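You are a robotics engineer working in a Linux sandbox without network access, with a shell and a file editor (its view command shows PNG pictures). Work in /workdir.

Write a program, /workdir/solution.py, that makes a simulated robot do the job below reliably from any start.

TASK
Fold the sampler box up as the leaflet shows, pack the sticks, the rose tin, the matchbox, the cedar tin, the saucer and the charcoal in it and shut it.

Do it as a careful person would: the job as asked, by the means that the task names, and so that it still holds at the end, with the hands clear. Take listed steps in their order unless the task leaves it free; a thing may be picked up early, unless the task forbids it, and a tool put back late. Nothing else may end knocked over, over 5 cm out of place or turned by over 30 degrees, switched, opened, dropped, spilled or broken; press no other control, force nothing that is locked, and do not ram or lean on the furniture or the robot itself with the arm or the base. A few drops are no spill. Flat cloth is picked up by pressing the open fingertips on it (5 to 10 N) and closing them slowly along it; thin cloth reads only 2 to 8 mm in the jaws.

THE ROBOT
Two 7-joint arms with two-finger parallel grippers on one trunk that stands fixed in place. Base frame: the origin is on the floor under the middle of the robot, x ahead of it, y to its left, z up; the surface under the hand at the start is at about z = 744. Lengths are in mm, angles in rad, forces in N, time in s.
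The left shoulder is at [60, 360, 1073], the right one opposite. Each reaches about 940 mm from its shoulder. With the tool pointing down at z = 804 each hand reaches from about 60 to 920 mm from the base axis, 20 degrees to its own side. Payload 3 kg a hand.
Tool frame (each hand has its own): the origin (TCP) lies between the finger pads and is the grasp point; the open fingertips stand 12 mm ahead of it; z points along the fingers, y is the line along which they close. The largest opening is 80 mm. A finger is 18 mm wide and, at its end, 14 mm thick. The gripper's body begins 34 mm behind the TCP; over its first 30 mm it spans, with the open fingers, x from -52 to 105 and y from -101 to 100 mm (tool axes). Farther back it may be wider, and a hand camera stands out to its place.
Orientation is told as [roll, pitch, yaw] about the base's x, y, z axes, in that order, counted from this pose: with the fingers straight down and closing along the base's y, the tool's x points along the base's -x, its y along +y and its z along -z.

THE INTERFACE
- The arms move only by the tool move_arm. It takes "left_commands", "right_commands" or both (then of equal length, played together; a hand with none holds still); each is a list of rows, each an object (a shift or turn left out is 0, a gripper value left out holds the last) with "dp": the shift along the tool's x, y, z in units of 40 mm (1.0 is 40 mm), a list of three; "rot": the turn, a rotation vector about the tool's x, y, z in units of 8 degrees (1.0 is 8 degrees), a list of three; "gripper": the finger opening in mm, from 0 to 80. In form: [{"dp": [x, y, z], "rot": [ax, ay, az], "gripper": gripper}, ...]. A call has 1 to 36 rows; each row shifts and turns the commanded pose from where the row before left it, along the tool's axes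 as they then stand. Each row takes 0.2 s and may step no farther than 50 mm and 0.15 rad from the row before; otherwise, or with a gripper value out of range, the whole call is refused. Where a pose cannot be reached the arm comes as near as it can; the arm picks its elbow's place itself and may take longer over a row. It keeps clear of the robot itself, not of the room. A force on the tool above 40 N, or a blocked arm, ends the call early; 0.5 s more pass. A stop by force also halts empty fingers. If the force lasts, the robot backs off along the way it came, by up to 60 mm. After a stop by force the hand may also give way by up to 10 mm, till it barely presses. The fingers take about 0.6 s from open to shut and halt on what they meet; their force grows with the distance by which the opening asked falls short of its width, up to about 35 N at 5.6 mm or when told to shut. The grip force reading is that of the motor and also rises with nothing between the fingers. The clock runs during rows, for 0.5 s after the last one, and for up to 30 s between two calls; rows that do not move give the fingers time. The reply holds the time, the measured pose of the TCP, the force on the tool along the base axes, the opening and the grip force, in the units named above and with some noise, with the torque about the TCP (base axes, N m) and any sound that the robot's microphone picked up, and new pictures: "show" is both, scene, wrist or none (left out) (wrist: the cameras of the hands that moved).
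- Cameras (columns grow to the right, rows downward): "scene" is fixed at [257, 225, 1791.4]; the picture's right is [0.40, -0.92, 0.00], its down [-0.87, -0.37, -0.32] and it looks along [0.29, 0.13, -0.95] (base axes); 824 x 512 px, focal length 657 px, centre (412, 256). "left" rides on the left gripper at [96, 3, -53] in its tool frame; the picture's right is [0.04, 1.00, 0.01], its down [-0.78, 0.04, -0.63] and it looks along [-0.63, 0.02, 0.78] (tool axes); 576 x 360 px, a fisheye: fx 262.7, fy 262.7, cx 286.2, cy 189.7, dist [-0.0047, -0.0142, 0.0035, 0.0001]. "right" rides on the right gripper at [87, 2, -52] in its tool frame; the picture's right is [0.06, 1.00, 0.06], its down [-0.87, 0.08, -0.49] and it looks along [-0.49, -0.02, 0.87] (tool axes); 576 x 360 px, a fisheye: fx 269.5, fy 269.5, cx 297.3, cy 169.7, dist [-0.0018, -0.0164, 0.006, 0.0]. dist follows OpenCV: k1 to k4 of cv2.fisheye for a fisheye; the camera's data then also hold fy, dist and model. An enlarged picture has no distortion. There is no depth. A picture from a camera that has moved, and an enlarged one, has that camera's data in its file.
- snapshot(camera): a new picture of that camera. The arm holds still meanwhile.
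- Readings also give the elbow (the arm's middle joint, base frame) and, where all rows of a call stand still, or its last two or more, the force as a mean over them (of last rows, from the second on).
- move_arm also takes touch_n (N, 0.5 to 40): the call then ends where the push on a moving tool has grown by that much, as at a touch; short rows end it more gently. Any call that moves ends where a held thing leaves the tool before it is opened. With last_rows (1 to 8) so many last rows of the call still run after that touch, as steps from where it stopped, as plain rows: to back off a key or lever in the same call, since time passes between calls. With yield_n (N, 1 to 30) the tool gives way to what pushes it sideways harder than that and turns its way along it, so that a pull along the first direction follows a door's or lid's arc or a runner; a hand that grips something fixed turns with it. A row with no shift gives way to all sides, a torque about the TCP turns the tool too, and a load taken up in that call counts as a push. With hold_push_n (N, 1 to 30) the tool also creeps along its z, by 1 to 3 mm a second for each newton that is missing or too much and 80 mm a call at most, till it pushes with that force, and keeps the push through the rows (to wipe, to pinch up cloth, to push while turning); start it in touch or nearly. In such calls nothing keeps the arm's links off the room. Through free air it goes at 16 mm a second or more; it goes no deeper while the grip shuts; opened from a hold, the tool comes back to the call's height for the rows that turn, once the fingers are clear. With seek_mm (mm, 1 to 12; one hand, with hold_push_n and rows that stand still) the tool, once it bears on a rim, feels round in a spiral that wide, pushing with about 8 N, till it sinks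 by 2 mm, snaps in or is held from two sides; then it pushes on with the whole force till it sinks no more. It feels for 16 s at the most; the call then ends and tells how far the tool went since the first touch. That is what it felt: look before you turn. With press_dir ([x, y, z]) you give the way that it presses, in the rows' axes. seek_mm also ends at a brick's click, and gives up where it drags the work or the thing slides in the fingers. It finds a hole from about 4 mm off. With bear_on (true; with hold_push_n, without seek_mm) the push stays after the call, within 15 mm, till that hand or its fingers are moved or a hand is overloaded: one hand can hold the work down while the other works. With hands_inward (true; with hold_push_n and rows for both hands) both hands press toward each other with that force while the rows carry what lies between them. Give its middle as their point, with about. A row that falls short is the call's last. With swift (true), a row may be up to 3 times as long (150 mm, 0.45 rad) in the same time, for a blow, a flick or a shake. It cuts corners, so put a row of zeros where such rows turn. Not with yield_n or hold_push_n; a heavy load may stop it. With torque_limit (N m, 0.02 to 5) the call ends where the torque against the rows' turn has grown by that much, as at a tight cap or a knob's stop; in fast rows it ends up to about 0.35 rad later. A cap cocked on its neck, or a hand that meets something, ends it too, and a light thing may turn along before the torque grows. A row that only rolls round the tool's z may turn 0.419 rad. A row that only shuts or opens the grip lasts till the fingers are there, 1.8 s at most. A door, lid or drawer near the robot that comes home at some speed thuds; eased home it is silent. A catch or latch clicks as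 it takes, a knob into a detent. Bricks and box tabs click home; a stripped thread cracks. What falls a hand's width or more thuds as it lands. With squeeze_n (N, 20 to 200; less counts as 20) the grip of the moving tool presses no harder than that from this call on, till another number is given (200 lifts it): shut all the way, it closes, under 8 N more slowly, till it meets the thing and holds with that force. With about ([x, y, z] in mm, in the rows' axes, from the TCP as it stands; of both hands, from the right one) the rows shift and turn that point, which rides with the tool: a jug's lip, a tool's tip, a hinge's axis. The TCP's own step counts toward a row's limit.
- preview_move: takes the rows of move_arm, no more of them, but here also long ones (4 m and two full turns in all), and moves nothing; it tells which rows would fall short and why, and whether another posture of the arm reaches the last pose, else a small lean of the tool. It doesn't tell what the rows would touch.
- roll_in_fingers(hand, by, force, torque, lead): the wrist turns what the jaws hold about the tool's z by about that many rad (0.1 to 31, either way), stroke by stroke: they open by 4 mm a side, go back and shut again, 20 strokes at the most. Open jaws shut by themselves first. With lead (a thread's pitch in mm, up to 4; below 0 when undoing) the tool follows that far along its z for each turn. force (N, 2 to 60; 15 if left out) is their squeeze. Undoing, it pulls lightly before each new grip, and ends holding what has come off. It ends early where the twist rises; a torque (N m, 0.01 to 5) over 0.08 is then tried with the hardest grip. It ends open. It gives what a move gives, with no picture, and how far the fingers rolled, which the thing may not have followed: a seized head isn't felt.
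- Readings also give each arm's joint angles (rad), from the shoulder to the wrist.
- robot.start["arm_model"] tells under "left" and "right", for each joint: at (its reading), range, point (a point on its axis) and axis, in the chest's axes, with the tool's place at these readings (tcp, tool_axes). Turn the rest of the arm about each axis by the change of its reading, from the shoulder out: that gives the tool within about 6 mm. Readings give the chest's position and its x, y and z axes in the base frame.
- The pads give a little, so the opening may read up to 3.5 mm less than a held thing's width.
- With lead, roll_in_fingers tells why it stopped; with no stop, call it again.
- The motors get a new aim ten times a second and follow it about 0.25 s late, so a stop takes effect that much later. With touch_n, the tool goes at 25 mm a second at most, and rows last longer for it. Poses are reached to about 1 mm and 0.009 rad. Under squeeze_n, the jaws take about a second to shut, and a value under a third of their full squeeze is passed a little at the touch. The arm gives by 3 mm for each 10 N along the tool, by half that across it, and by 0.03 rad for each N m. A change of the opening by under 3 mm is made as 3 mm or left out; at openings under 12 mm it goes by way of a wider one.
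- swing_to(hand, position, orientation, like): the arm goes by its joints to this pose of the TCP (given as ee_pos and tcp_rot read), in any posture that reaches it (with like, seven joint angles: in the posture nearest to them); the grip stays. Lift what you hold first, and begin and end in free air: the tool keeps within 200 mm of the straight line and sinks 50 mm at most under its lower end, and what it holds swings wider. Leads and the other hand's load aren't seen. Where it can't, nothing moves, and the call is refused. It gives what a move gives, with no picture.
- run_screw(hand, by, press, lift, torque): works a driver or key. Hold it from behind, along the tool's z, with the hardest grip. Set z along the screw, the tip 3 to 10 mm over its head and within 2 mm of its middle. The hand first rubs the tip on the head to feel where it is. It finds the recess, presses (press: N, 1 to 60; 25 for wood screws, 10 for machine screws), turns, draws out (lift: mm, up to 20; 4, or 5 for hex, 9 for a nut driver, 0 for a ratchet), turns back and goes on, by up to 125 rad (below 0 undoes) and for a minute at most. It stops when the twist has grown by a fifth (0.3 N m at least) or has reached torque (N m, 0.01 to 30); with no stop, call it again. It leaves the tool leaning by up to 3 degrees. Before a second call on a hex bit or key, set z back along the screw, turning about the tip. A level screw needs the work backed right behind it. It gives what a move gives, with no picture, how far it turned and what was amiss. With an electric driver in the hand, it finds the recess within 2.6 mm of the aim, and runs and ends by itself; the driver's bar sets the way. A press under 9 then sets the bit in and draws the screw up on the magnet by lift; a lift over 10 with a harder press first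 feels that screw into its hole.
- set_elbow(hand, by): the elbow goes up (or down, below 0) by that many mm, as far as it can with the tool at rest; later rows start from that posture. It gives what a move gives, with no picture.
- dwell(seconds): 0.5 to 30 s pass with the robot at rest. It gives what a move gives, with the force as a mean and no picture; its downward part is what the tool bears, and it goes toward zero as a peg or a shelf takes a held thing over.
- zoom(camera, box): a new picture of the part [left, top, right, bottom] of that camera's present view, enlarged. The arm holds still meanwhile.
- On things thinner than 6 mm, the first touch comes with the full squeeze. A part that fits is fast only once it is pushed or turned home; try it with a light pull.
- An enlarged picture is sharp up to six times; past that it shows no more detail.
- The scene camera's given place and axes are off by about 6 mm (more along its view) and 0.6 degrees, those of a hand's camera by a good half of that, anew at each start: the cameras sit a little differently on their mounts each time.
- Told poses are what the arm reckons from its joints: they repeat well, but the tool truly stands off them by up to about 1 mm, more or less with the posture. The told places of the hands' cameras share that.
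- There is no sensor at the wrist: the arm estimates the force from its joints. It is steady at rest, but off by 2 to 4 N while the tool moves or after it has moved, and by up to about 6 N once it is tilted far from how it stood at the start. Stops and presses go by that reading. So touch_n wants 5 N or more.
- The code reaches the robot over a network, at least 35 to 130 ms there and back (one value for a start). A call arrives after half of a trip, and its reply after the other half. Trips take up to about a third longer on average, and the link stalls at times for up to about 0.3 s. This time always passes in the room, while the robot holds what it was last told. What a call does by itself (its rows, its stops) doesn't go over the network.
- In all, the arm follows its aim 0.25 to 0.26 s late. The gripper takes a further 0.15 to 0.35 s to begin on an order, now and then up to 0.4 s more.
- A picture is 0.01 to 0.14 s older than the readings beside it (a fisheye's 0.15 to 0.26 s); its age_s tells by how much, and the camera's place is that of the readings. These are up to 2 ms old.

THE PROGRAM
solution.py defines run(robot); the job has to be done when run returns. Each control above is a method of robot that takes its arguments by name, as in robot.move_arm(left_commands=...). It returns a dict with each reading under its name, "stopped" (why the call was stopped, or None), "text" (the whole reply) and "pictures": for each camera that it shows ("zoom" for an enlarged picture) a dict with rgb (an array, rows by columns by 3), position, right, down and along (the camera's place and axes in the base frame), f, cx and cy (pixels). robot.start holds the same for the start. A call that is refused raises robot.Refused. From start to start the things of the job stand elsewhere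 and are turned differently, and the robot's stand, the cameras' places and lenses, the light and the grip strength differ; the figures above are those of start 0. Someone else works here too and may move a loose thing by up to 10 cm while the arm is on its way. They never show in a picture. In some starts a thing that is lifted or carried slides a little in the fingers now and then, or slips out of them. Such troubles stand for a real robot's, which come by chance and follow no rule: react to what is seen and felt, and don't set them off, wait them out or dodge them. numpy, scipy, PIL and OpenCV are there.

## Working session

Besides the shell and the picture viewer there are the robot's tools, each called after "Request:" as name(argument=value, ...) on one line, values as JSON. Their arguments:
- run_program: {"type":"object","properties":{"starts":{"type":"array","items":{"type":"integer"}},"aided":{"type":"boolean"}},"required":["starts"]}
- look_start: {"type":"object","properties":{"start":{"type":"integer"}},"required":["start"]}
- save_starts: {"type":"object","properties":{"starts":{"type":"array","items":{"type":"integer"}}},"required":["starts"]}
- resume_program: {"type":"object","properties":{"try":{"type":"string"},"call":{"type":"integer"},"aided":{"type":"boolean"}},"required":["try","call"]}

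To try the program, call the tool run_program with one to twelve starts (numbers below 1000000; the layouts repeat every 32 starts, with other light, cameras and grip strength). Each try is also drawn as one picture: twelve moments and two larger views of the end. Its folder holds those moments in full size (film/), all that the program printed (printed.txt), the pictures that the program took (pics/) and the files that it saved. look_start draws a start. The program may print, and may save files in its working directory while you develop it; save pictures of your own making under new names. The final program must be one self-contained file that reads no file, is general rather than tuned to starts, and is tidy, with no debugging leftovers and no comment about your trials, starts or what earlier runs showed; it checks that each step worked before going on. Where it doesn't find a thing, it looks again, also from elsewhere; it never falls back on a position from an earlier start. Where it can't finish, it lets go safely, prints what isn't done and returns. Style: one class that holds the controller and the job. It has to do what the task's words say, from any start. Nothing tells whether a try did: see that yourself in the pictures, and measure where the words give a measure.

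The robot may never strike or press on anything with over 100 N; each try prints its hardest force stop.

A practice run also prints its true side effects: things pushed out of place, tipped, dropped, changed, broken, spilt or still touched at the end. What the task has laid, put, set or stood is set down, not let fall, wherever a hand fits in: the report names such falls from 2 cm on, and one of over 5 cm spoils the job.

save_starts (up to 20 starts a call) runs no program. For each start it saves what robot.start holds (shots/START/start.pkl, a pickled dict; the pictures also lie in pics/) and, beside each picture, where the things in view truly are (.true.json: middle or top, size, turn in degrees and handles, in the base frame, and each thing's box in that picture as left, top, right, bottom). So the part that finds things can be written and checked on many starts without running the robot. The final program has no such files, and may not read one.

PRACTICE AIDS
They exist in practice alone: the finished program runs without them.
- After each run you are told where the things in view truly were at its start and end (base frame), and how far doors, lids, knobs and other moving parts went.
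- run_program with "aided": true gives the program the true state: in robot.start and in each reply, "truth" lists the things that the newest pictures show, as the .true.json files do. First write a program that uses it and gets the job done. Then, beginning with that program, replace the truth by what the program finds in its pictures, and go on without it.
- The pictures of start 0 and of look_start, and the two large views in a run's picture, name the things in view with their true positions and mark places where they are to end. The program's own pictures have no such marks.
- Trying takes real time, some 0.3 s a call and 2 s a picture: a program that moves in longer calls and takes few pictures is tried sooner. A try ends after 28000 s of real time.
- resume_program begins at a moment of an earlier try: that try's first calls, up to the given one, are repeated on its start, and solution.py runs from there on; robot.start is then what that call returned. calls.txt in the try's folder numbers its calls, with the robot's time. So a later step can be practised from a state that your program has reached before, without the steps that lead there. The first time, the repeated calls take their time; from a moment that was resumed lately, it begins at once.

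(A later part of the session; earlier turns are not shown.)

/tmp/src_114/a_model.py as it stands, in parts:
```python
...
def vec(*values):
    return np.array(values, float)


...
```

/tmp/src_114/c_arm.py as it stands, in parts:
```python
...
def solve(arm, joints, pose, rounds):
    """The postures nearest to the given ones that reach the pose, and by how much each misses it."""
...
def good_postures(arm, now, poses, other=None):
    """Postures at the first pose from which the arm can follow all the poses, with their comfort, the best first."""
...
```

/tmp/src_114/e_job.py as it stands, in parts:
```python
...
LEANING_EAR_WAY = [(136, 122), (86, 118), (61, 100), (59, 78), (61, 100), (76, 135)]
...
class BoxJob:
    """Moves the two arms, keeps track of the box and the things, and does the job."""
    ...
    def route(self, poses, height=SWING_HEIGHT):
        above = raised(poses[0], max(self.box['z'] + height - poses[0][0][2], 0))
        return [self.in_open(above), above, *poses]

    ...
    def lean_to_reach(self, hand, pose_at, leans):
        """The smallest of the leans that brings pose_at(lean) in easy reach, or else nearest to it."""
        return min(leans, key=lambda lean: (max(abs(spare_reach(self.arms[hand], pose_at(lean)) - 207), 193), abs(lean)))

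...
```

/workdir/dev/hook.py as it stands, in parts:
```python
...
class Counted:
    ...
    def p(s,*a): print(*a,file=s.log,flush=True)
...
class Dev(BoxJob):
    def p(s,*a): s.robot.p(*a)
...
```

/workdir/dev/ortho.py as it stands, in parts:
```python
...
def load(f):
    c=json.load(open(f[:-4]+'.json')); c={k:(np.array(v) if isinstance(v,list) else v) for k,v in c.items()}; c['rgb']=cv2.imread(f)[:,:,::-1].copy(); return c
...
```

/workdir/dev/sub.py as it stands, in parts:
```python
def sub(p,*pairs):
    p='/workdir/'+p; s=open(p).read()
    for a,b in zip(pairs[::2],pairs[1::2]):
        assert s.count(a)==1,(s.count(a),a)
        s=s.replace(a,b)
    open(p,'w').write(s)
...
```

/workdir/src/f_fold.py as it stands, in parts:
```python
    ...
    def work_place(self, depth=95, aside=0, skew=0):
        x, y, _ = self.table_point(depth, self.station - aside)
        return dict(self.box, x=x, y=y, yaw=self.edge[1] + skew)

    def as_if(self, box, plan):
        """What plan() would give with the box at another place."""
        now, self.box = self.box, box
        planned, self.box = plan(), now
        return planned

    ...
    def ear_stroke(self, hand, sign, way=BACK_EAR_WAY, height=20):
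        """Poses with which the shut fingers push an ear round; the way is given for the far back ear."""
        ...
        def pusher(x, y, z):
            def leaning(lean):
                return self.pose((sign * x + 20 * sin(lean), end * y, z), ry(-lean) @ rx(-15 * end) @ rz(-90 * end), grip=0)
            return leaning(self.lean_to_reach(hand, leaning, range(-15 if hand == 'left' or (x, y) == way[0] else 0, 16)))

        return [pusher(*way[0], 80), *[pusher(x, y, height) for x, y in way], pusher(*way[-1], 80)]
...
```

Request:
resume_program(try="114_start419", call=91, aided=true)

```text
start 419: the program ran to its end; ended at 180 s after 21 calls; force stops 0; side effects: sampler right side is still touched; picture: runs/118_start419/film.png
truly, at the start (base frame, mm): sampler box middle [411.0, 17.0, 733.0], turned -2.0 degrees; sticks middle [441.0, -325.0, 741.0], turned -124.0 degrees; sampler box inside top [411.0, 19.0, 734.0], turned -2.0 degrees; rose tin middle [621.0, -443.0, 742.0], turned -10.0 degrees; matchbox middle [635.0, -351.0, 739.0], turned 47.0 degrees; cedar tin middle [318.0, -318.0, 742.0], turned 91.0 degrees; saucer middle [295.0, -252.0, 740.0], turned 175.0 degrees; charcoal middle [549.0, -322.0, 741.0], turned -64.0 degrees; box leaflet middle [688.0, -54.0, 864.0], turned -98.0 degrees; sampler box right side middle [522.0, 13.0, 733.0], turned to 0.0 degrees (shut 90.0, open 0.0); sampler box right back ear middle [526.0, 123.0, 733.0], turned to 0.0 degrees (shut 90.0, open 0.0); sampler box right front ear middle [518.0, -100.0, 733.0], turned to -0.0 degrees (shut 90.0, open 0.0); sampler box right lid wing middle [520.0, 233.0, 733.0], turned to 0.0 degrees (shut 90.0, open 0.0); sampler box back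 wall middle [415.0, 128.0, 733.0], turned to -0.0 degrees (shut 90.0, open 0.0); sampler box front wall middle [407.0, -94.0, 733.0], turned to -0.0 degrees (shut 90.0, open 0.0); sampler box wall top middle [406.0, -122.0, 733.0], turned to -0.0 degrees (shut 90.0, open 0.0)
truly, at the end (base frame, mm): sampler box middle [372.0, 18.0, 733.0], turned -8.0 degrees; sticks middle [441.0, -325.0, 741.0], turned -124.0 degrees; sampler box inside top [372.0, 20.0, 735.0], turned -8.0 degrees; rose tin middle [621.0, -443.0, 742.0], turned -10.0 degrees; matchbox middle [635.0, -351.0, 739.0], turned 47.0 degrees; cedar tin middle [318.0, -318.0, 742.0], turned 91.0 degrees; saucer middle [295.0, -252.0, 740.0], turned 175.0 degrees; charcoal middle [549.0, -322.0, 741.0], turned -64.0 degrees; sampler box right back ear middle [473.0, 115.0, 757.0], turned to -0.6 degrees (shut 90.0, open 0.0); sampler box right side middle [458.0, 6.0, 758.0], turned to 89.8 degrees (shut 90.0, open 0.0); sampler box right front ear middle [417.0, -75.0, 758.0], turned to 84.0 degrees (shut 90.0, open 0.0); sampler box front wall middle [356.0, -92.0, 733.0], turned to 0.0 degrees (shut 90.0, open 0.0); sampler box wall top middle [352.0, -120.0, 733.0], turned to 0.6 degrees (shut 90.0, open 0.0); sampler box back wall middle [387.0, 128.0, 733.0], turned to 0.0 degrees (shut 90.0, open 0.0); sampler box inner wall middle [348.0, -147.0, 734.0], turned to 0.4 degrees (shut 90.0, open 0.0); sampler box left front ear middle [287.0, -70.0, 765.0], turned to 57.9 degrees (shut 90.0, open 0.0)
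truly, parts that move: sampler box right side turns from 90 (shut) to 0 (open) degrees: 0 at the start, 0 to 89.9 on the way, 89.8 at the end; sampler box right back ear turns from 90 (shut) to 0 (open) degrees: 0 at the start, -0.6 to 0 on the way, -0.6 at the end; sampler box right front ear turns from 90 (shut) to 0 (open) degrees: -0 at the start, -0.5 to 84 on the way, 84 at the end; sampler box right lid wing turns from 90 (shut) to 0 (open) degrees: 0 at the start, 0 to 0.1 on the way, 0.1 at the end; sampler box back wall turns from 90 (shut) to 0 (open) degrees: -0 at the start, -0.1 to -0 on the way, 0 at the end; sampler box front wall turns from 90 (shut) to 0 (open) degrees: -0 at the start, -0 to 0.1 on the way, 0 at the end; sampler box wall top turns from 90 (shut) to 0 (open) degrees: -0 at the start, -0 to 0.6 on the way, 0.6 at the end; sampler box left front ear turns from 90 (shut) to 0 (open) degrees: -0.2 at the start, -0.2 to 58 on the way, 57.9 at the end
```

```bash
cd /workdir; cut -c1-200 runs/118_start419/log.txt | grep -v withdraw | head -10; dev/py <<'E'
from load import *
import re
for run in ('419','442','435'):
  n=int(re.search(r'fold_front_ears MARK (\d+)',open(f'/workdir/runs/114_start{run}/log.txt').read())[1])
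  st=pickle.loads(pickle.load(open(f'/workdir/runs/114_start{run}/states.pkl','rb'))[n])
  j=BoxJob.__new__(BoxJob); j.__dict__.update(st['job'])
  q={'right':solve(j.arms['right'],vec(0.5,-0.2,0.6,2.9,-0.6,0.3,0.1)[None],j.aim['right'],30)[0][0]}
  for skew,d in ((0,95),(0,120),(0,145),(-8,95),(-8,120)):
    b=j.work_place(d,0,skew)
    P=j.as_if(b,lambda: good_postures(j.arms['right'],q['right'],j.route(j.ear_stroke('right',-1,LEANING_EAR_WAY,28))))
    print(run,skew,d,[(p.round(1).tolist(),round(float(w),2)) for p,w in P[:2]],round(max([w for p,w in P],default=0),2))
E
```

```text
== fold_front_ears MARK 91 0s
    m #92 shift_blank:4 l[87 62 29] F[-2 -1 5] w2.8 c187
  L #94 shift_blank:5 0.98 mv[-0 -4 0] err[-0.2 -0.4 -0.1] y0.1 NS=70 FS=89
    m #96 travel r[-141 -122 149] F[0 -2 -0] w27.9 [-0.0 -0.4 0.9 2.9 1.1 0.8 -1.4] [-14 -291 1384]
    m #97 sweep_ear:2 r[-142 -122 65] F[-0 -1 -0] w0.0 c198
    m #98 sweep_ear:3 r[-142 -122 28] F[-1 -1 0] w0.0 c183
    m #99 sweep_ear:4 r[-76 -135 80] F[-1 -1 -1] w0.0 c197
  L #101 fold_front_ear:12 0.85 mv[0 1 -0] err[0.3 -1.0 -0.1] y0.3 NFE=58
    m #102 shift_blank:4 l[87 62 29] F[-1 -1 6] w2.8 c191
  L #104 shift_blank:5 0.97 mv[-0 -4 0] err[0.3 -0.8 -0.1] y0.1
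419 0 95 [([1.3, -0.3, -0.3, 3.0, 0.7, 0.4, -1.0], 0.07), ([1.3, -0.3, -0.3, 3.0, 0.7, 0.4, -1.0], 0.07)] 0.19
419 0 120 [([1.2, -0.3, -0.3, 3.0, 0.7, 0.4, -1.1], 0.2), ([1.3, -0.3, -0.4, 3.0, 0.6, 0.4, -1.0], 0.19)] 0.3
419 0 145 [([-0.0, -0.4, 0.9, 2.9, 1.1, 0.8, -1.4], 0.51), ([-0.0, -0.4, 0.9, 2.9, 1.1, 0.7, -1.4], 0.5)] 0.51
419 -8 95 [([0.1, -0.6, 1.2, 2.9, 1.4, 0.9, -1.2], 0.34), ([0.1, -0.6, 1.1, 2.9, 1.4, 0.8, -1.2], 0.28)] 0.34
419 -8 120 [([-0.1, -0.6, 1.2, 2.9, 1.4, 0.9, -1.3], 0.32), ([1.4, -0.3, -0.3, 3.0, 0.7, 0.3, -0.9], 0.2)] 0.32
442 0 95 [([0.0, -0.5, 0.9, 2.9, 1.0, 0.9, -1.5], 0.48), ([1.1, -0.3, -0.3, 2.9, 0.5, 0.6, -1.1], 0.31)] 0.48
442 0 120 [([1.1, -0.3, -0.3, 2.9, 0.5, 0.6, -1.2], 0.49), ([1.2, -0.3, -0.4, 2.9, 0.5, 0.6, -1.2], 0.47)] 0.61
442 0 145 [([1.0, -0.2, -0.3, 2.8, 0.5, 0.6, -1.3], 0.67), ([1.1, -0.2, -0.4, 2.8, 0.5, 0.6, -1.2], 0.66)] 0.75
442 -8 95 [([1.3, -0.4, -0.4, 3.0, 0.5, 0.5, -0.9], 0.24), ([1.3, -0.4, -0.4, 3.0, 0.5, 0.5, -0.9], 0.24)] 0.35
442 -8 120 [([0.0, -0.4, 0.9, 2.8, 1.1, 0.8, -1.4], 0.58), ([0.1, -0.4, 0.9, 2.8, 1.1, 0.8, -1.4], 0.57)] 0.58
435 0 95 [([0.7, -0.3, -0.2, 2.9, 0.5, 0.7, -1.4], 0.41), ([0.7, -0.3, -0.2, 2.9, 0.5, 0.7, -1.4], 0.41)] 0.64
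435 0 120 [([0.7, -0.2, -0.2, 2.8, 0.5, 0.7, -1.4], 0.61), ([0.7, -0.2, -0.3, 2.8, 0.5, 0.7, -1.4], 0.61)] 0.83
435 0 145 [([0.6, -0.2, -0.2, 2.8, 0.5, 0.7, -1.5], 0.82), ([0.5, -0.2, -0.1, 2.7, 0.5, 0.7, -1.5], 0.83)] 1.0
435 -8 95 [([-0.3, -0.4, 0.9, 2.9, 1.0, 0.9, -1.5], 0.45), ([-0.2, -0.4, 0.9, 2.9, 1.0, 0.9, -1.5], 0.45)] 0.54
435 -8 120 [([0.8, -0.3, -0.3, 2.9, 0.5, 0.6, -1.3], 0.48), ([0.9, -0.3, -0.4, 2.9, 0.5, 0.6, -1.2], 0.47)] 0.72
```

```bash
cd /workdir; dev/py <<'E'
from sub import *
sub('src/f_fold.py',"""            return leaning(self.lean_to_reach(hand, leaning, range(-15 if hand == 'left' or (x, y) == way[0] else 0, 16)))
""","""
            least = -15 if hand == 'left' or (x, y) == way[0] else 0       # leaning in, they would push a loose side over
            return leaning(self.lean_to_reach(hand, leaning, range(least, 16)))
""")
E
cd dev; OMP_NUM_THREADS=1 timeout 570 python3 t_dry.py $(seq 0 31) | cut -c1-150
```

```text
0 635s ro,sa,95.,55.,145,95,145,120,95/-24,120.,Lst,Lst,ro,Lma,Lma,Lce,sa,Lch near wing:SINKl-2  the flap:jumpl-7  the flap:SINKl-57
1 567s ch,95..........,st,ro,ma,ce,ce,sa,ch cedar tin:limr-4
2 574s ce,95...,120,95..,200..,st,ro,ma,ce,sa,ch,ch  far side:elbow-1
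3 603s 95,145,95,145.,95..,200..,st,ro,ma,ce,ce,sa,sa,ch,ch near side:platr-6  far side:jumpr-2 ront wall:SINKr-3
4 613s sa,ch,95..........,st,ro,ro,ma,ce,ce,sa,ch
5 593s ce,95..........,st,ro,ro,ma,ma,ce,sa,ch  rose tin:limr-7
6 527s 95,120,95........,st,ro,ma,ce,sa,ch near side:SINKr-36
7 616s st,sa,ch,95.......,120..,st,ro,ma,ma,ce,sa,ch  far side:elbow-1
8 571s ro,ce,95...,75......,st,ro,ma,ce,sa,ch
9 549s ma,95,120,95.....,145..,st,ro,ma,ce,sa,ch
10 558s 95,120,95.....,145..,st,ro,ma,ma,ce,sa,sa,ch ront wall:SINKr-23
11 621s st,ce,95..........,st,ro,ro,ma,ce,sa,sa,ch  rose tin:limr-1
12 568s ro,95..........,st,ro,ma,ce,sa,ch,ch near side:clear-2
13 528s 95...,120,95..,200..,st,ro,ma,ce,sa,ch
14 570s ch,95..........,st,ro,ma,ce,ce,sa,ch  far side:elbow-1
15 569s sa,ch,95.......,145..,st,ro,ma,ce,sa,ch
16 573s ch,75.......,120..,st,ro,ma,ma,ce,sa,ch back ears:liml-6
17 549s st,95.......,170..,st,ro,ma,ce,sa,ch  far side:elbow-1
18 551s ma,95...,170,95,170,120,200..,st,ro,ma,ce,sa,ch near wing:SINKl-8
19 552s ma,95,120,95........,st,ro,ma,ce,sa,ch
20 569s ma,ce,95.......,120..,st,ro,ma,ce,sa,ch ear space:elbow-1 near wing:selfl-2
21 548s 95..........,st,ro,ma,ce,sa,ch,ch  far side:elbow-1
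22 630s Lch,95...,145,95,145,120,170..,Lst,Lro,ro,Lma,Lma,Lce,Lsa,Lch,Lch :wall-10 ear space:SINKl-19 near side:SINKl-22 near wing:clear-8 near wing:S
23 576s ma,95.......,200..,st,ro,ma,ce,ce,sa,ch  far side:elbow-2
24 590s ma,sa,95.......,120..,st,ro,ma,ce,sa,ch,ch ear space:elbow-1 near side:leafr-5
25 529s 95,120,95.,170,95,145,120,200..,st,ro,ma,ce,sa,ch ront ears:elbow-1
26 593s ce,ch,95,145,95,120,170,95,145,120,200..,st,st,ro,ma,ce,sa,ch he sticks:limr-0
27 547s ro,95..........,st,ro,ma,ce,sa,ch
28 549s sa,95.......,170..,st,ro,ma,ce,sa,ch back ears:clear-12
29 568s ma,95..........,st,ro,ma,ma,ce,sa,ch ront ears:elbow-1
30 551s 95.......,145..,st,ro,ma,ma,ce,sa,ch  far side:elbow-1 ront ears:elbow-1 near wing:selfl-3
31 548s 95.......,120..,st,ro,ma,ce,ce,sa,ch
```

```bash
cd /workdir; dev/build final; cp -r src /tmp/src_119; wc -l solution.py; head -30 solution.py; cat src/h_main.py; grep -n -i "truth\|pickle\|open(\|start [0-9]\|debug" solution.py
```

```text
2198 solution.py
"""Folds the sampler box, packs it and shuts it.

Lengths are in mm and angles in degrees, joint angles aside. The box frame has its origin on the
table under the middle of the box's floor, X across the table away from the robot, Y toward the
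lid and Z up. "Near" and "far" name the two sides as the robot sees them.
"""
import math
from contextlib import suppress
from functools import partial
from itertools import islice, product

import cv2
import numpy as np
from scipy.optimize import minimize
from scipy.spatial.transform import Rotation

HANDS = ('left', 'right')
OTHER = {'left': 'right', 'right': 'left'}
DOWN = np.diag([-1.0, 1.0, -1.0])       # tool axes at roll = pitch = yaw = 0
TIP = 12.0                              # fingertips ahead of the TCP
CARD = 3.0                              # thickness of the card
TABLE_DEPTH = 520.0                     # from the table's edge to the wall behind it
TABLE_END = 410.0                       # from the leaflet's right end to the wall on the right
LEAFLET_FOOT = 316.0                    # from the table's edge to the leaflet, which leans back
LEAFLET_SLOPE = 0.65


# ---------------------------------------------------------------------------------------------
# Geometry
# ---------------------------------------------------------------------------------------------

    # ----- The whole job ----------------------------------------------------------------------

    def let_go(self):
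        """Sets down what the hands hold and lifts them clear."""
        self.reading = self.robot.dwell(seconds=1)
        for hand in sorted(HANDS, key=lambda hand: (bool(self.holds[hand]), self.force(hand)[2])):
            if self.holds[hand]:
                _, height, width = self.holds[hand]
                if self.aim[hand][0][2] > height + 1 and self.opening(hand) > max(1.2, width - 8):
                    self.touch(hand, raised(self.aim[hand], height - self.aim[hand][0][2]), 7, 2)
                self.release(hand, 6 if self.carries(hand) else 40)
            if self.box and self.aim[hand][0][2] < self.box['z'] + 200:
                self.withdraw(hand, backed(self.aim[hand], 45), stride=8)

    def attempt(self, name, step, tries=5):
        """Does a step; after a setback it lets go, looks at the box afresh and tries again."""
        for count in range(tries):
            try:
                if count:
                    self.let_go()
                if count and self.leaflet is not None:
                    self.review()
                step()
                return True
            except (Setback, self.robot.Refused) as setback:
                self.report(name, setback)
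        return False

    def report(self, name, setback):
        print(f'{name}: {setback}')

    def steps(self):
        return {
            'find the blank': self.survey,
            'clear space': self.clear_space,
            'raise the near side': self.raise_near_side,
            'raise the far side': self.raise_far_side,
            'fold the front ears': self.fold_front_ears,
            'fold the front wall': self.fold_front_wall,
            'fold the back ears': self.fold_back_ears,
            'raise the back wall': self.raise_back_wall,
            'lay the lid flat': self.lay_lid_flat,
            'fold the far wing': partial(self.stand_up, 'far wing', True),
            'fold the near wing': partial(self.stand_up, 'near wing', True),
            'fold the flap': partial(self.stand_up, 'flap', False),
            'set the box ready': self.set_for_packing,
            **{f'pack the {name}': partial(self.pack, name) for name in THINGS},
            'shut the lid': self.shut_lid,
        }

    def work(self):
        steps = self.steps()
        for name in list(steps):
            if not self.attempt(name, steps[name]):
                print('Not done: ' + ', '.join(steps) + '.')
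                with suppress(Setback, self.robot.Refused):
                    self.let_go()
                return
            del steps[name]


def run(robot):
    BoxJob(robot).work()
1087:        if np.linalg.norm(self.in_open(lifted)[0] - self.aim[hand][0]) > 5:
1088:            self.withdraw(hand, lifted, self.in_open(lifted))
1125:        return [self.in_open(above), above, *poses]
1127:    def in_open(self, pose):
1742:        self.travel('right', self.within_reach('right', self.in_open((point, rz(self.edge[1] + yaw) @ DOWN))))
```

Request:
run_program(starts=[451,467,474,470,448,449,466,452,460,461,476,478])

```text
start 451: the program ran to its end; ended at 876 s after 576 calls; force stops 1, the hardest at 40 N; side effects: none; picture: runs/119_start451/film.png
truly, at the start (base frame, mm): sampler box middle [411.0, 17.0, 733.0], turned -2.0 degrees; sticks middle [441.0, -325.0, 741.0], turned -124.0 degrees; sampler box inside top [411.0, 19.0, 734.0], turned -2.0 degrees; rose tin middle [621.0, -443.0, 742.0], turned -10.0 degrees; matchbox middle [635.0, -351.0, 739.0], turned 47.0 degrees; cedar tin middle [318.0, -318.0, 742.0], turned 91.0 degrees; saucer middle [295.0, -252.0, 740.0], turned 175.0 degrees; charcoal middle [549.0, -322.0, 741.0], turned -64.0 degrees; box leaflet middle [688.0, -54.0, 864.0], turned -98.0 degrees; sampler box right side middle [522.0, 13.0, 733.0], turned to 0.0 degrees (shut 90.0, open 0.0); sampler box right back ear middle [526.0, 123.0, 733.0], turned to 0.0 degrees (shut 90.0, open 0.0); sampler box right front ear middle [518.0, -100.0, 733.0], turned to -0.0 degrees (shut 90.0, open 0.0); sampler box back wall middle [415.0, 128.0, 733.0], turned to -0.0 degrees (shut 90.0, open 0.0); sampler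 box front wall middle [407.0, -94.0, 733.0], turned to -0.0 degrees (shut 90.0, open 0.0); sampler box wall top middle [406.0, -122.0, 733.0], turned to -0.0 degrees (shut 90.0, open 0.0); sampler box right lid wing middle [520.0, 233.0, 733.0], turned to 0.0 degrees (shut 90.0, open 0.0)
truly, at the end (base frame, mm): sampler box inside top [434.0, -65.0, 734.0], turned -8.0 degrees; sampler box wall top middle [422.0, -149.0, 782.0], turned to 88.8 degrees (shut 90.0, open 0.0); sampler box front wall middle [421.0, -152.0, 758.0], turned to 89.4 degrees (shut 90.0, open 0.0); sampler box inner wall middle [422.0, -145.0, 758.0], turned to 90.4 degrees (shut 90.0, open 0.0); yellow leaf bowl middle [518.0, 487.0, 746.0], turned -83.0 degrees; sampler box lid flap middle [423.0, -141.0, 755.0], turned to 85.3 degrees (shut 90.0, open 0.0); sampler box left front ear middle [365.0, -140.0, 758.0], turned to 89.6 degrees (shut 90.0, open 0.0); sampler box lid middle [435.0, -60.0, 779.0], turned to 94.5 degrees (shut 90.0, open 0.0); sampler box right side middle [520.0, -79.0, 758.0], turned to 89.6 degrees (shut 90.0, open 0.0); blue pond dish middle [578.0, 650.0, 746.0], turned -98.0 degrees; pink leaf bowl middle [602.0, 475.0, 746.0], turned -133.0 degrees; sampler box left lid wing middle [355.0, -50.0, 760.0], turned to 93.4 degrees (shut 90.0, open 0.0); sampler box left side middle [349.0, -54.0, 758.0], turned to 89.6 degrees (shut 90.0, open 0.0); box leaflet middle [688.0, -54.0, 864.0], turned -98.0 degrees; sampler box back wall middle [447.0, 20.0, 758.0], turned to 87.8 degrees (shut 90.0, open 0.0); sampler box left back ear middle [388.0, 25.0, 758.0], turned to 89.9 degrees (shut 90.0, open 0.0)
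truly, parts that move: sampler box right side turns from 90 (shut) to 0 (open) degrees: 0 at the start, 0 to 132.1 on the way, 89.6 at the end; sampler box right back ear turns from 90 (shut) to 0 (open) degrees: 0 at the start, 0 to 91 on the way, 89.9 at the end; sampler box right front ear turns from 90 (shut) to 0 (open) degrees: -0 at the start, -0 to 92.8 on the way, 89.6 at the end; sampler box back wall turns from 90 (shut) to 0 (open) degrees: -0 at the start, -2.5 to 90.5 on the way, 87.8 at the end; sampler box front wall turns from 90 (shut) to 0 (open) degrees: -0 at the start, -0 to 90.7 on the way, 89.4 at the end; sampler box wall top turns from 90 (shut) to 0 (open) degrees: -0 at the start, -0 to 98.7 on the way, 88.8 at the end; sampler box right lid wing turns from 90 (shut) to 0 (open) degrees: 0 at the start, 0 to 172 on the way, 93 at the end; sampler box lid turns from 90 (shut) to 0 (open) degrees: 0 at the start, -1.3 to 94.5 on the way, 94.5 at the end
raise the far side: stopped in row 6 (left hand): the force on the tool passed its limit at 40 N (the readings are from after the stop); the commanded pose is now the measured one
pack the charcoal: the charcoal is not between the fingers

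start 467: the program ran to its end; ended at 799 s after 498 calls; force stops 0; side effects: none; picture: runs/119_start467/film.png
truly, at the start (base frame, mm): sampler box middle [532.0, -71.0, 739.0], turned -15.0 degrees; sticks middle [502.0, -563.0, 748.0], turned -30.0 degrees; sampler box inside top [532.0, -69.0, 741.0], turned -15.0 degrees; rose tin middle [621.0, -540.0, 749.0], turned 9.0 degrees; matchbox middle [433.0, -312.0, 746.0], turned 71.0 degrees; cedar tin middle [674.0, -407.0, 749.0], turned 176.0 degrees; saucer middle [564.0, -416.0, 746.0], turned -179.0 degrees; charcoal middle [598.0, -337.0, 748.0], turned -97.0 degrees; sampler box right side middle [639.0, -100.0, 739.0], turned to 0.0 degrees (shut 90.0, open 0.0); sampler box front wall middle [502.0, -178.0, 739.0], turned to -0.0 degrees (shut 90.0, open 0.0); sampler box right front ear middle [609.0, -209.0, 739.0], turned to -0.0 degrees (shut 90.0, open 0.0); sampler box wall top middle [495.0, -205.0, 739.0], turned to -0.0 degrees (shut 90.0, open 0.0); sampler box back wall middle [561.0, 37.0, 739.0], turned to -0.0 degrees (shut 90.0, open 0.0); sampler box left side middle [424.0, -41.0, 739.0], turned to 0.0 degrees (shut 90.0, open 0.0); sampler box inner wall middle [487.0, -231.0, 739.0], turned to 0.0 degrees (shut 90.0, open 0.0); box leaflet middle [798.0, -91.0, 870.0], turned -97.0 degrees
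truly, at the end (base frame, mm): sampler box middle [470.0, -113.0, 739.0], turned -6.0 degrees; sampler box inside top [470.0, -112.0, 741.0], turned -6.0 degrees; sampler box wall top middle [462.0, -196.0, 788.0], turned to 88.7 degrees (shut 90.0, open 0.0); sampler box front wall middle [462.0, -200.0, 764.0], turned to 89.4 degrees (shut 90.0, open 0.0); sampler box inner wall middle [462.0, -193.0, 764.0], turned to 90.5 degrees (shut 90.0, open 0.0); sampler box left front ear middle [405.0, -191.0, 764.0], turned to 89.6 degrees (shut 90.0, open 0.0); sampler box lid flap middle [463.0, -188.0, 762.0], turned to 85.0 degrees (shut 90.0, open 0.0); sampler box lid middle [471.0, -106.0, 785.0], turned to 94.7 degrees (shut 90.0, open 0.0); green leaf bowl middle [504.0, 441.0, 753.0], turned -115.0 degrees; sampler box left lid wing middle [390.0, -101.0, 766.0], turned to 93.7 degrees (shut 90.0, open 0.0); sampler box left side middle [384.0, -105.0, 764.0], turned to 89.6 degrees (shut 90.0, open 0.0); sampler box right side middle [556.0, -122.0, 764.0], turned to 89.6 degrees (shut 90.0, open 0.0); yellow leaf bowl middle [597.0, 432.0, 753.0], turned -80.0 degrees; sampler box back wall middle [478.0, -26.0, 764.0], turned to 87.6 degrees (shut 90.0, open 0.0); sampler box left back ear middle [419.0, -25.0, 764.0], turned to 89.6 degrees (shut 90.0, open 0.0); blue pond dish middle [648.0, 599.0, 752.0], turned -95.0 degrees
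truly, parts that move: sampler box right side turns from 90 (shut) to 0 (open) degrees: 0 at the start, 0 to 134.8 on the way, 89.6 at the end; sampler box front wall turns from 90 (shut) to 0 (open) degrees: -0 at the start, -0 to 90.8 on the way, 89.4 at the end; sampler box right front ear turns from 90 (shut) to 0 (open) degrees: -0 at the start, -0.6 to 95.5 on the way, 89.6 at the end; sampler box wall top turns from 90 (shut) to 0 (open) degrees: -0 at the start, -0 to 98.7 on the way, 88.7 at the end; sampler box back wall turns from 90 (shut) to 0 (open) degrees: -0 at the start, -2.5 to 90.5 on the way, 87.6 at the end; sampler box left side turns from 90 (shut) to 0 (open) degrees: 0 at the start, 0 to 133.3 on the way, 89.6 at the end; sampler box inner wall turns from 90 (shut) to 0 (open) degrees: 0 at the start, 0 to 108.5 on the way, 90.5 at the end; sampler box left lid wing turns from 90 (shut) to 0 (open) degrees: 0 at the start, 0 to 172 on the way, 93.7 at the end
pack the cedar tin: something slipped out of the fingers

start 474: the program ran to its end; ended at 751 s after 497 calls; force stops 0; side effects: none; picture: runs/119_start474/film.png
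truly, at the start (base frame, mm): sampler box middle [436.0, 41.0, 749.0], turned 2.0 degrees; sticks middle [384.0, -363.0, 757.0], turned -40.0 degrees; sampler box inside top [436.0, 42.0, 750.0], turned 2.0 degrees; rose tin middle [510.0, -340.0, 758.0], turned -89.0 degrees; matchbox middle [466.0, -223.0, 755.0], turned 39.0 degrees; cedar tin middle [555.0, -204.0, 758.0], turned 1.0 degrees; saucer middle [597.0, -314.0, 755.0], turned 170.0 degrees; charcoal middle [370.0, -209.0, 757.0], turned -75.0 degrees; box leaflet middle [707.0, 50.0, 880.0], turned -89.0 degrees; sampler box right side middle [547.0, 44.0, 749.0], turned to 0.0 degrees (shut 90.0, open 0.0); sampler box right front ear middle [550.0, -68.0, 749.0], turned to -0.0 degrees (shut 90.0, open 0.0); sampler box front wall middle [439.0, -70.0, 749.0], turned to -0.0 degrees (shut 90.0, open 0.0); sampler box wall top middle [440.0, -98.0, 749.0], turned to -0.0 degrees (shut 90.0, open 0.0); sampler box right back ear middle [543.0, 155.0, 749.0], turned to 0.0 degrees (shut 90.0, open 0.0); sampler box inner wall middle [441.0, -126.0, 749.0], turned to 0.0 degrees (shut 90.0, open 0.0); sampler box back wall middle [432.0, 152.0, 749.0], turned to -0.0 degrees (shut 90.0, open 0.0)
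truly, at the end (base frame, mm): sampler box middle [487.0, -7.0, 749.0], turned 0.0 degrees; sampler box inside top [487.0, -5.0, 750.0], turned 0.0 degrees; green leaf bowl middle [326.0, 515.0, 762.0], turned -55.0 degrees; pink leaf bowl middle [548.0, 500.0, 762.0], turned -134.0 degrees; sampler box wall top middle [488.0, -90.0, 798.0], turned to 88.5 degrees (shut 90.0, open 0.0); sampler box left front ear middle [430.0, -91.0, 773.0], turned to 89.6 degrees (shut 90.0, open 0.0); sampler box front wall middle [488.0, -94.0, 773.0], turned to 89.4 degrees (shut 90.0, open 0.0); sampler box inner wall middle [488.0, -87.0, 774.0], turned to 90.8 degrees (shut 90.0, open 0.0); sampler box lid middle [487.0, 0.0, 794.0], turned to 94.7 degrees (shut 90.0, open 0.0); sampler box left side middle [400.0, -8.0, 773.0], turned to 89.6 degrees (shut 90.0, open 0.0); sampler box left lid wing middle [406.0, -3.0, 775.0], turned to 93.9 degrees (shut 90.0, open 0.0); burner leaflet middle [692.0, 730.0, 880.0], turned -89.0 degrees; sampler box right side middle [574.0, -6.0, 773.0], turned to 89.6 degrees (shut 90.0, open 0.0); sampler box left back ear middle [427.0, 76.0, 773.0], turned to 89.6 degrees (shut 90.0, open 0.0); sampler box back wall middle [486.0, 81.0, 773.0], turned to 87.6 degrees (shut 90.0, open 0.0)
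truly, parts that move: sampler box right side turns from 90 (shut) to 0 (open) degrees: 0 at the start, 0 to 134 on the way, 89.6 at the end; sampler box right front ear turns from 90 (shut) to 0 (open) degrees: -0 at the start, -0.2 to 105.9 on the way, 89.6 at the end; sampler box front wall turns from 90 (shut) to 0 (open) degrees: -0 at the start, -0 to 91.2 on the way, 89.4 at the end; sampler box wall top turns from 90 (shut) to 0 (open) degrees: -0 at the start, -0 to 98.8 on the way, 88.5 at the end; sampler box right back ear turns from 90 (shut) to 0 (open) degrees: 0 at the start, -0.1 to 91 on the way, 89.6 at the end; sampler box inner wall turns from 90 (shut) to 0 (open) degrees: 0 at the start, 0 to 107.2 on the way, 90.8 at the end; sampler box back wall turns from 90 (shut) to 0 (open) degrees: -0 at the start, -2.5 to 90.5 on the way, 87.6 at the end; sampler box lid turns from 90 (shut) to 0 (open) degrees: 0 at the start, 0 to 94.7 on the way, 94.7 at the end

start 470: the program ran to its end; ended at 798 s after 526 calls; force stops 0; side effects: none; picture: runs/119_start470/film.png
truly, at the start (base frame, mm): sampler box middle [486.0, 349.0, 745.0], turned 44.0 degrees; sticks middle [644.0, 44.0, 753.0], turned 113.0 degrees; sampler box inside top [485.0, 350.0, 746.0], turned 44.0 degrees; rose tin middle [891.0, 226.0, 754.0], turned 49.0 degrees; matchbox middle [795.0, 66.0, 751.0], turned -48.0 degrees; cedar tin middle [567.0, -2.0, 754.0], turned -19.0 degrees; saucer middle [777.0, 210.0, 751.0], turned 104.0 degrees; charcoal middle [686.0, 164.0, 753.0], turned 143.0 degrees; sampler box back wall middle [408.0, 429.0, 745.0], turned to -0.0 degrees (shut 90.0, open 0.0); sampler box left back ear middle [329.0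, 351.0, 745.0], turned to 0.0 degrees (shut 90.0, open 0.0); sampler box left side middle [406.0, 272.0, 745.0], turned to 0.0 degrees (shut 90.0, open 0.0); sampler box right back ear middle [489.0, 506.0, 745.0], turned to 0.0 degrees (shut 90.0, open 0.0); sampler box right side middle [566.0, 426.0, 745.0], turned to 0.0 degrees (shut 90.0, open 0.0); sampler box left front ear middle [484.0, 191.0, 745.0], turned to -0.0 degrees (shut 90.0, open 0.0); sampler box lid middle [335.0, 505.0, 745.0], turned to 0.0 degrees (shut 90.0, open 0.0); sampler box front wall middle [563.0, 269.0, 745.0], turned to -0.0 degrees (shut 90.0, open 0.0)
truly, at the end (base frame, mm): box leaflet middle [712.0, 518.0, 876.0], turned -58.0 degrees; sampler box back wall middle [545.0, 318.0, 769.0], turned to 87.6 degrees (shut 90.0, open 0.0); sampler box left back ear middle [497.0, 283.0, 769.0], turned to 89.6 degrees (shut 90.0, open 0.0); sampler box lid middle [588.0, 249.0, 790.0], turned to 94.7 degrees (shut 90.0, open 0.0); sampler box left lid wing middle [520.0, 205.0, 771.0], turned to 93.2 degrees (shut 90.0, open 0.0); sampler box left front ear middle [586.0, 142.0, 769.0], turned to 89.6 degrees (shut 90.0, open 0.0); sampler box left side middle [517.0, 198.0, 769.0], turned to 89.6 degrees (shut 90.0, open 0.0); sampler box right side middle [665.0, 289.0, 769.0], turned to 89.6 degrees (shut 90.0, open 0.0)
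truly, parts that move: sampler box back wall turns from 90 (shut) to 0 (open) degrees: -0 at the start, -2.5 to 90.5 on the way, 87.6 at the end; sampler box left back ear turns from 90 (shut) to 0 (open) degrees: 0 at the start, 0 to 91 on the way, 89.6 at the end; sampler box left side turns from 90 (shut) to 0 (open) degrees: 0 at the start, 0 to 133.8 on the way, 89.6 at the end; sampler box right back ear turns from 90 (shut) to 0 (open) degrees: 0 at the start, -0.4 to 90.9 on the way, 89.6 at the end; sampler box right side turns from 90 (shut) to 0 (open) degrees: 0 at the start, 0 to 134.6 on the way, 89.6 at the end; sampler box left front ear turns from 90 (shut) to 0 (open) degrees: -0 at the start, -0 to 107.2 on the way, 89.6 at the end; sampler box lid turns from 90 (shut) to 0 (open) degrees: 0 at the start, -1.2 to 94.7 on the way, 94.7 at the end; sampler box front wall turns from 90 (shut) to 0 (open) degrees: -0 at the start, -0 to 90.6 on the way, 89.4 at the end

start 448: the program ran to its end; ended at 249 s after 147 calls; force stops 1, the hardest at 40 N; side effects: none; picture: runs/119_start448/film.png
truly, at the start (base frame, mm): sampler box middle [468.0, 395.0, 745.0], turned 27.0 degrees; sticks middle [680.0, 168.0, 754.0], turned 29.0 degrees; sampler box inside top [467.0, 397.0, 747.0], turned 27.0 degrees; rose tin middle [628.0, 216.0, 755.0], turned 141.0 degrees; matchbox middle [824.0, 107.0, 752.0], turned -174.0 degrees; cedar tin middle [808.0, 287.0, 755.0], turned 36.0 degrees; saucer middle [576.0, 147.0, 752.0], turned 100.0 degrees; charcoal middle [704.0, 75.0, 754.0], turned 122.0 degrees; sampler box back wall middle [417.0, 494.0, 745.0], turned to -0.0 degrees (shut 90.0, open 0.0); sampler box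 left back ear middle [319.0, 443.0, 745.0], turned to 0.0 degrees (shut 90.0, open 0.0); sampler box left side middle [369.0, 344.0, 745.0], turned to 0.0 degrees (shut 90.0, open 0.0); sampler box lid middle [369.0, 589.0, 745.0], turned to 0.0 degrees (shut 90.0, open 0.0); sampler box right back ear middle [516.0, 544.0, 745.0], turned to 0.0 degrees (shut 90.0, open 0.0); sampler box left lid wing middle [277.0, 545.0, 745.0], turned to 0.0 degrees (shut 90.0, open 0.0); sampler box right side middle [567.0, 446.0, 745.0], turned to 0.0 degrees (shut 90.0, open 0.0); sampler box front wall middle [519.0, 296.0, 745.0], turned to -0.0 degrees (shut 90.0, open 0.0)
truly, at the end (base frame, mm): sampler box middle [482.0, 407.0, 746.0], turned 40.0 degrees; sticks middle [680.0, 168.0, 754.0], turned 29.0 degrees; sampler box inside top [480.0, 408.0, 747.0], turned 40.0 degrees; rose tin middle [617.0, 59.0, 755.0], turned 141.0 degrees; matchbox middle [824.0, 107.0, 752.0], turned -174.0 degrees; cedar tin middle [808.0, 287.0, 755.0], turned 36.0 degrees; saucer middle [668.0, -17.0, 752.0], turned 100.0 degrees; charcoal middle [704.0, 75.0, 754.0], turned 122.0 degrees; sampler box lid flap middle [276.0, 650.0, 746.0], turned to 0.0 degrees (shut 90.0, open 0.0); sampler box right lid wing middle [417.0, 640.0, 746.0], turned to 0.0 degrees (shut 90.0, open 0.0); sampler box lid middle [342.0, 573.0, 745.0], turned to 0.0 degrees (shut 90.0, open 0.0); sampler box left side middle [404.0, 341.0, 765.0], turned to 52.9 degrees (shut 90.0, open 0.0); pink leaf bowl middle [266.0, 883.0, 759.0], turned -90.0 degrees; yellow leaf bowl middle [197.0, 833.0, 759.0], turned -40.0 degrees; sampler box left front ear middle [477.0, 255.0, 765.0], turned to 0.0 degrees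 (shut 90.0, open 0.0); sampler box right back ear middle [495.0, 563.0, 746.0], turned to 1.2 degrees (shut 90.0, open 0.0)
truly, parts that move: sampler box back wall turns from 90 (shut) to 0 (open) degrees: -0 at the start, -0 to -0 on the way, -0 at the end; sampler box left back ear turns from 90 (shut) to 0 (open) degrees: 0 at the start, 0 to 0 on the way, 0 at the end; sampler box left side turns from 90 (shut) to 0 (open) degrees: 0 at the start, 0 to 67.9 on the way, 52.9 at the end; sampler box lid turns from 90 (shut) to 0 (open) degrees: 0 at the start, 0 to 0 on the way, 0 at the end; sampler box right back ear turns from 90 (shut) to 0 (open) degrees: 0 at the start, 0 to 1.3 on the way, 1.2 at the end; sampler box left lid wing turns from 90 (shut) to 0 (open) degrees: 0 at the start, 0 to 0 on the way, 0 at the end; sampler box right side turns from 90 (shut) to 0 (open) degrees: 0 at the start, 0 to 0 on the way, 0 at the end; sampler box front wall turns from 90 (shut) to 0 (open) degrees: -0 at the start, -0 to -0 on the way, 0 at the end
raise the near side: stopped in row 7 (left hand): the force on the tool passed its limit at 40 N (the readings are from after the stop); the commanded pose is now the measured one
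raise the near side: the right arm has no posture for the next move
raise the near side: the right arm has no posture for the next move
raise the near side: the right arm has no posture for the next move
raise the near side: the right arm has no posture for the next move
Not done: raise the near side, raise the far side, fold the front ears, fold the front wall, fold the back ears, raise the back wall, lay the lid flat, fold the far wing, fold the near wing, fold the flap, set the box ready, pack the sticks, pack the rose tin, pack the matchbox, pack the cedar tin, pack the saucer, pack the charcoal, shut the lid.

start 449: the program ran to its end; ended at 868 s after 559 calls; force stops 0; side effects: none; picture: runs/119_start449/film.png
truly, at the start (base frame, mm): sampler box middle [647.0, -2.0, 736.0], turned 7.0 degrees; sticks middle [604.0, -395.0, 744.0], turned -86.0 degrees; sampler box inside top [647.0, 0.0, 737.0], turned 7.0 degrees; rose tin middle [692.0, -256.0, 745.0], turned -1.0 degrees; matchbox middle [768.0, -254.0, 742.0], turned 21.0 degrees; cedar tin middle [909.0, -230.0, 745.0], turned -18.0 degrees; saucer middle [818.0, -310.0, 743.0], turned 98.0 degrees; charcoal middle [626.0, -246.0, 744.0], turned 111.0 degrees; sampler box left back ear middle [524.0, 95.0, 736.0], turned to 0.0 degrees (shut 90.0, open 0.0); sampler box left side middle [537.0, -15.0, 736.0], turned to 0.0 degrees (shut 90.0, open 0.0); sampler box left lid wing middle [521.0, 205.0, 736.0], turned to 0.0 degrees (shut 90.0, open 0.0); sampler box back wall middle [634.0, 109.0, 736.0], turned to -0.0 degrees (shut 90.0, open 0.0); sampler box left front ear middle [551.0, -127.0, 736.0], turned to -0.0 degrees (shut 90.0, open 0.0); sampler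 box lid middle [622.0, 214.0, 736.0], turned to 0.0 degrees (shut 90.0, open 0.0); sampler box front wall middle [661.0, -112.0, 736.0], turned to -0.0 degrees (shut 90.0, open 0.0); sampler box wall top middle [664.0, -140.0, 736.0], turned to -0.0 degrees (shut 90.0, open 0.0)
truly, at the end (base frame, mm): sampler box left front ear middle [550.0, -95.0, 761.0], turned to 89.6 degrees (shut 90.0, open 0.0); yellow leaf bowl middle [626.0, 556.0, 749.0], turned -70.0 degrees; sampler box wall top middle [608.0, -91.0, 785.0], turned to 87.3 degrees (shut 90.0, open 0.0); sampler box front wall middle [608.0, -94.0, 761.0], turned to 89.4 degrees (shut 90.0, open 0.0); sampler box inner wall middle [607.0, -87.0, 761.0], turned to 91.8 degrees (shut 90.0, open 0.0); sampler box left side middle [515.0, -14.0, 761.0], turned to 89.6 degrees (shut 90.0, open 0.0); sampler box left lid wing middle [520.0, -9.0, 762.0], turned to 93.3 degrees (shut 90.0, open 0.0); sampler box lid middle [601.0, 0.0, 782.0], turned to 94.7 degrees (shut 90.0, open 0.0); blue pond dish middle [646.0, 729.0, 749.0], turned -85.0 degrees; pink leaf bowl middle [711.0, 564.0, 749.0], turned -120.0 degrees; sampler box left back ear middle [536.0, 71.0, 761.0], turned to 89.6 degrees (shut 90.0, open 0.0); sampler box right side middle [688.0, -1.0, 761.0], turned to 89.6 degrees (shut 90.0, open 0.0)
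truly, parts that move: sampler box left back ear turns from 90 (shut) to 0 (open) degrees: 0 at the start, 0 to 91.5 on the way, 89.6 at the end; sampler box left side turns from 90 (shut) to 0 (open) degrees: 0 at the start, 0 to 132.8 on the way, 89.6 at the end; sampler box left lid wing turns from 90 (shut) to 0 (open) degrees: 0 at the start, 0 to 172 on the way, 93.3 at the end; sampler box back wall turns from 90 (shut) to 0 (open) degrees: -0 at the start, -2.4 to 90.5 on the way, 87.6 at the end; sampler box left front ear turns from 90 (shut) to 0 (open) degrees: -0 at the start, -0 to 107.6 on the way, 89.6 at the end; sampler box lid turns from 90 (shut) to 0 (open) degrees: 0 at the start, 0 to 94.7 on the way, 94.7 at the end; sampler box front wall turns from 90 (shut) to 0 (open) degrees: -0 at the start, -0 to 91.2 on the way, 89.4 at the end; sampler box wall top turns from 90 (shut) to 0 (open) degrees: -0 at the start, -0 to 99 on the way, 87.3 at the end
pack the sticks: the sticks is not between the fingers
pack the rose tin: something slipped out of the fingers

start 466: the program ran to its end; ended at 715 s after 470 calls; force stops 0; side effects: none; picture: runs/119_start466/film.png
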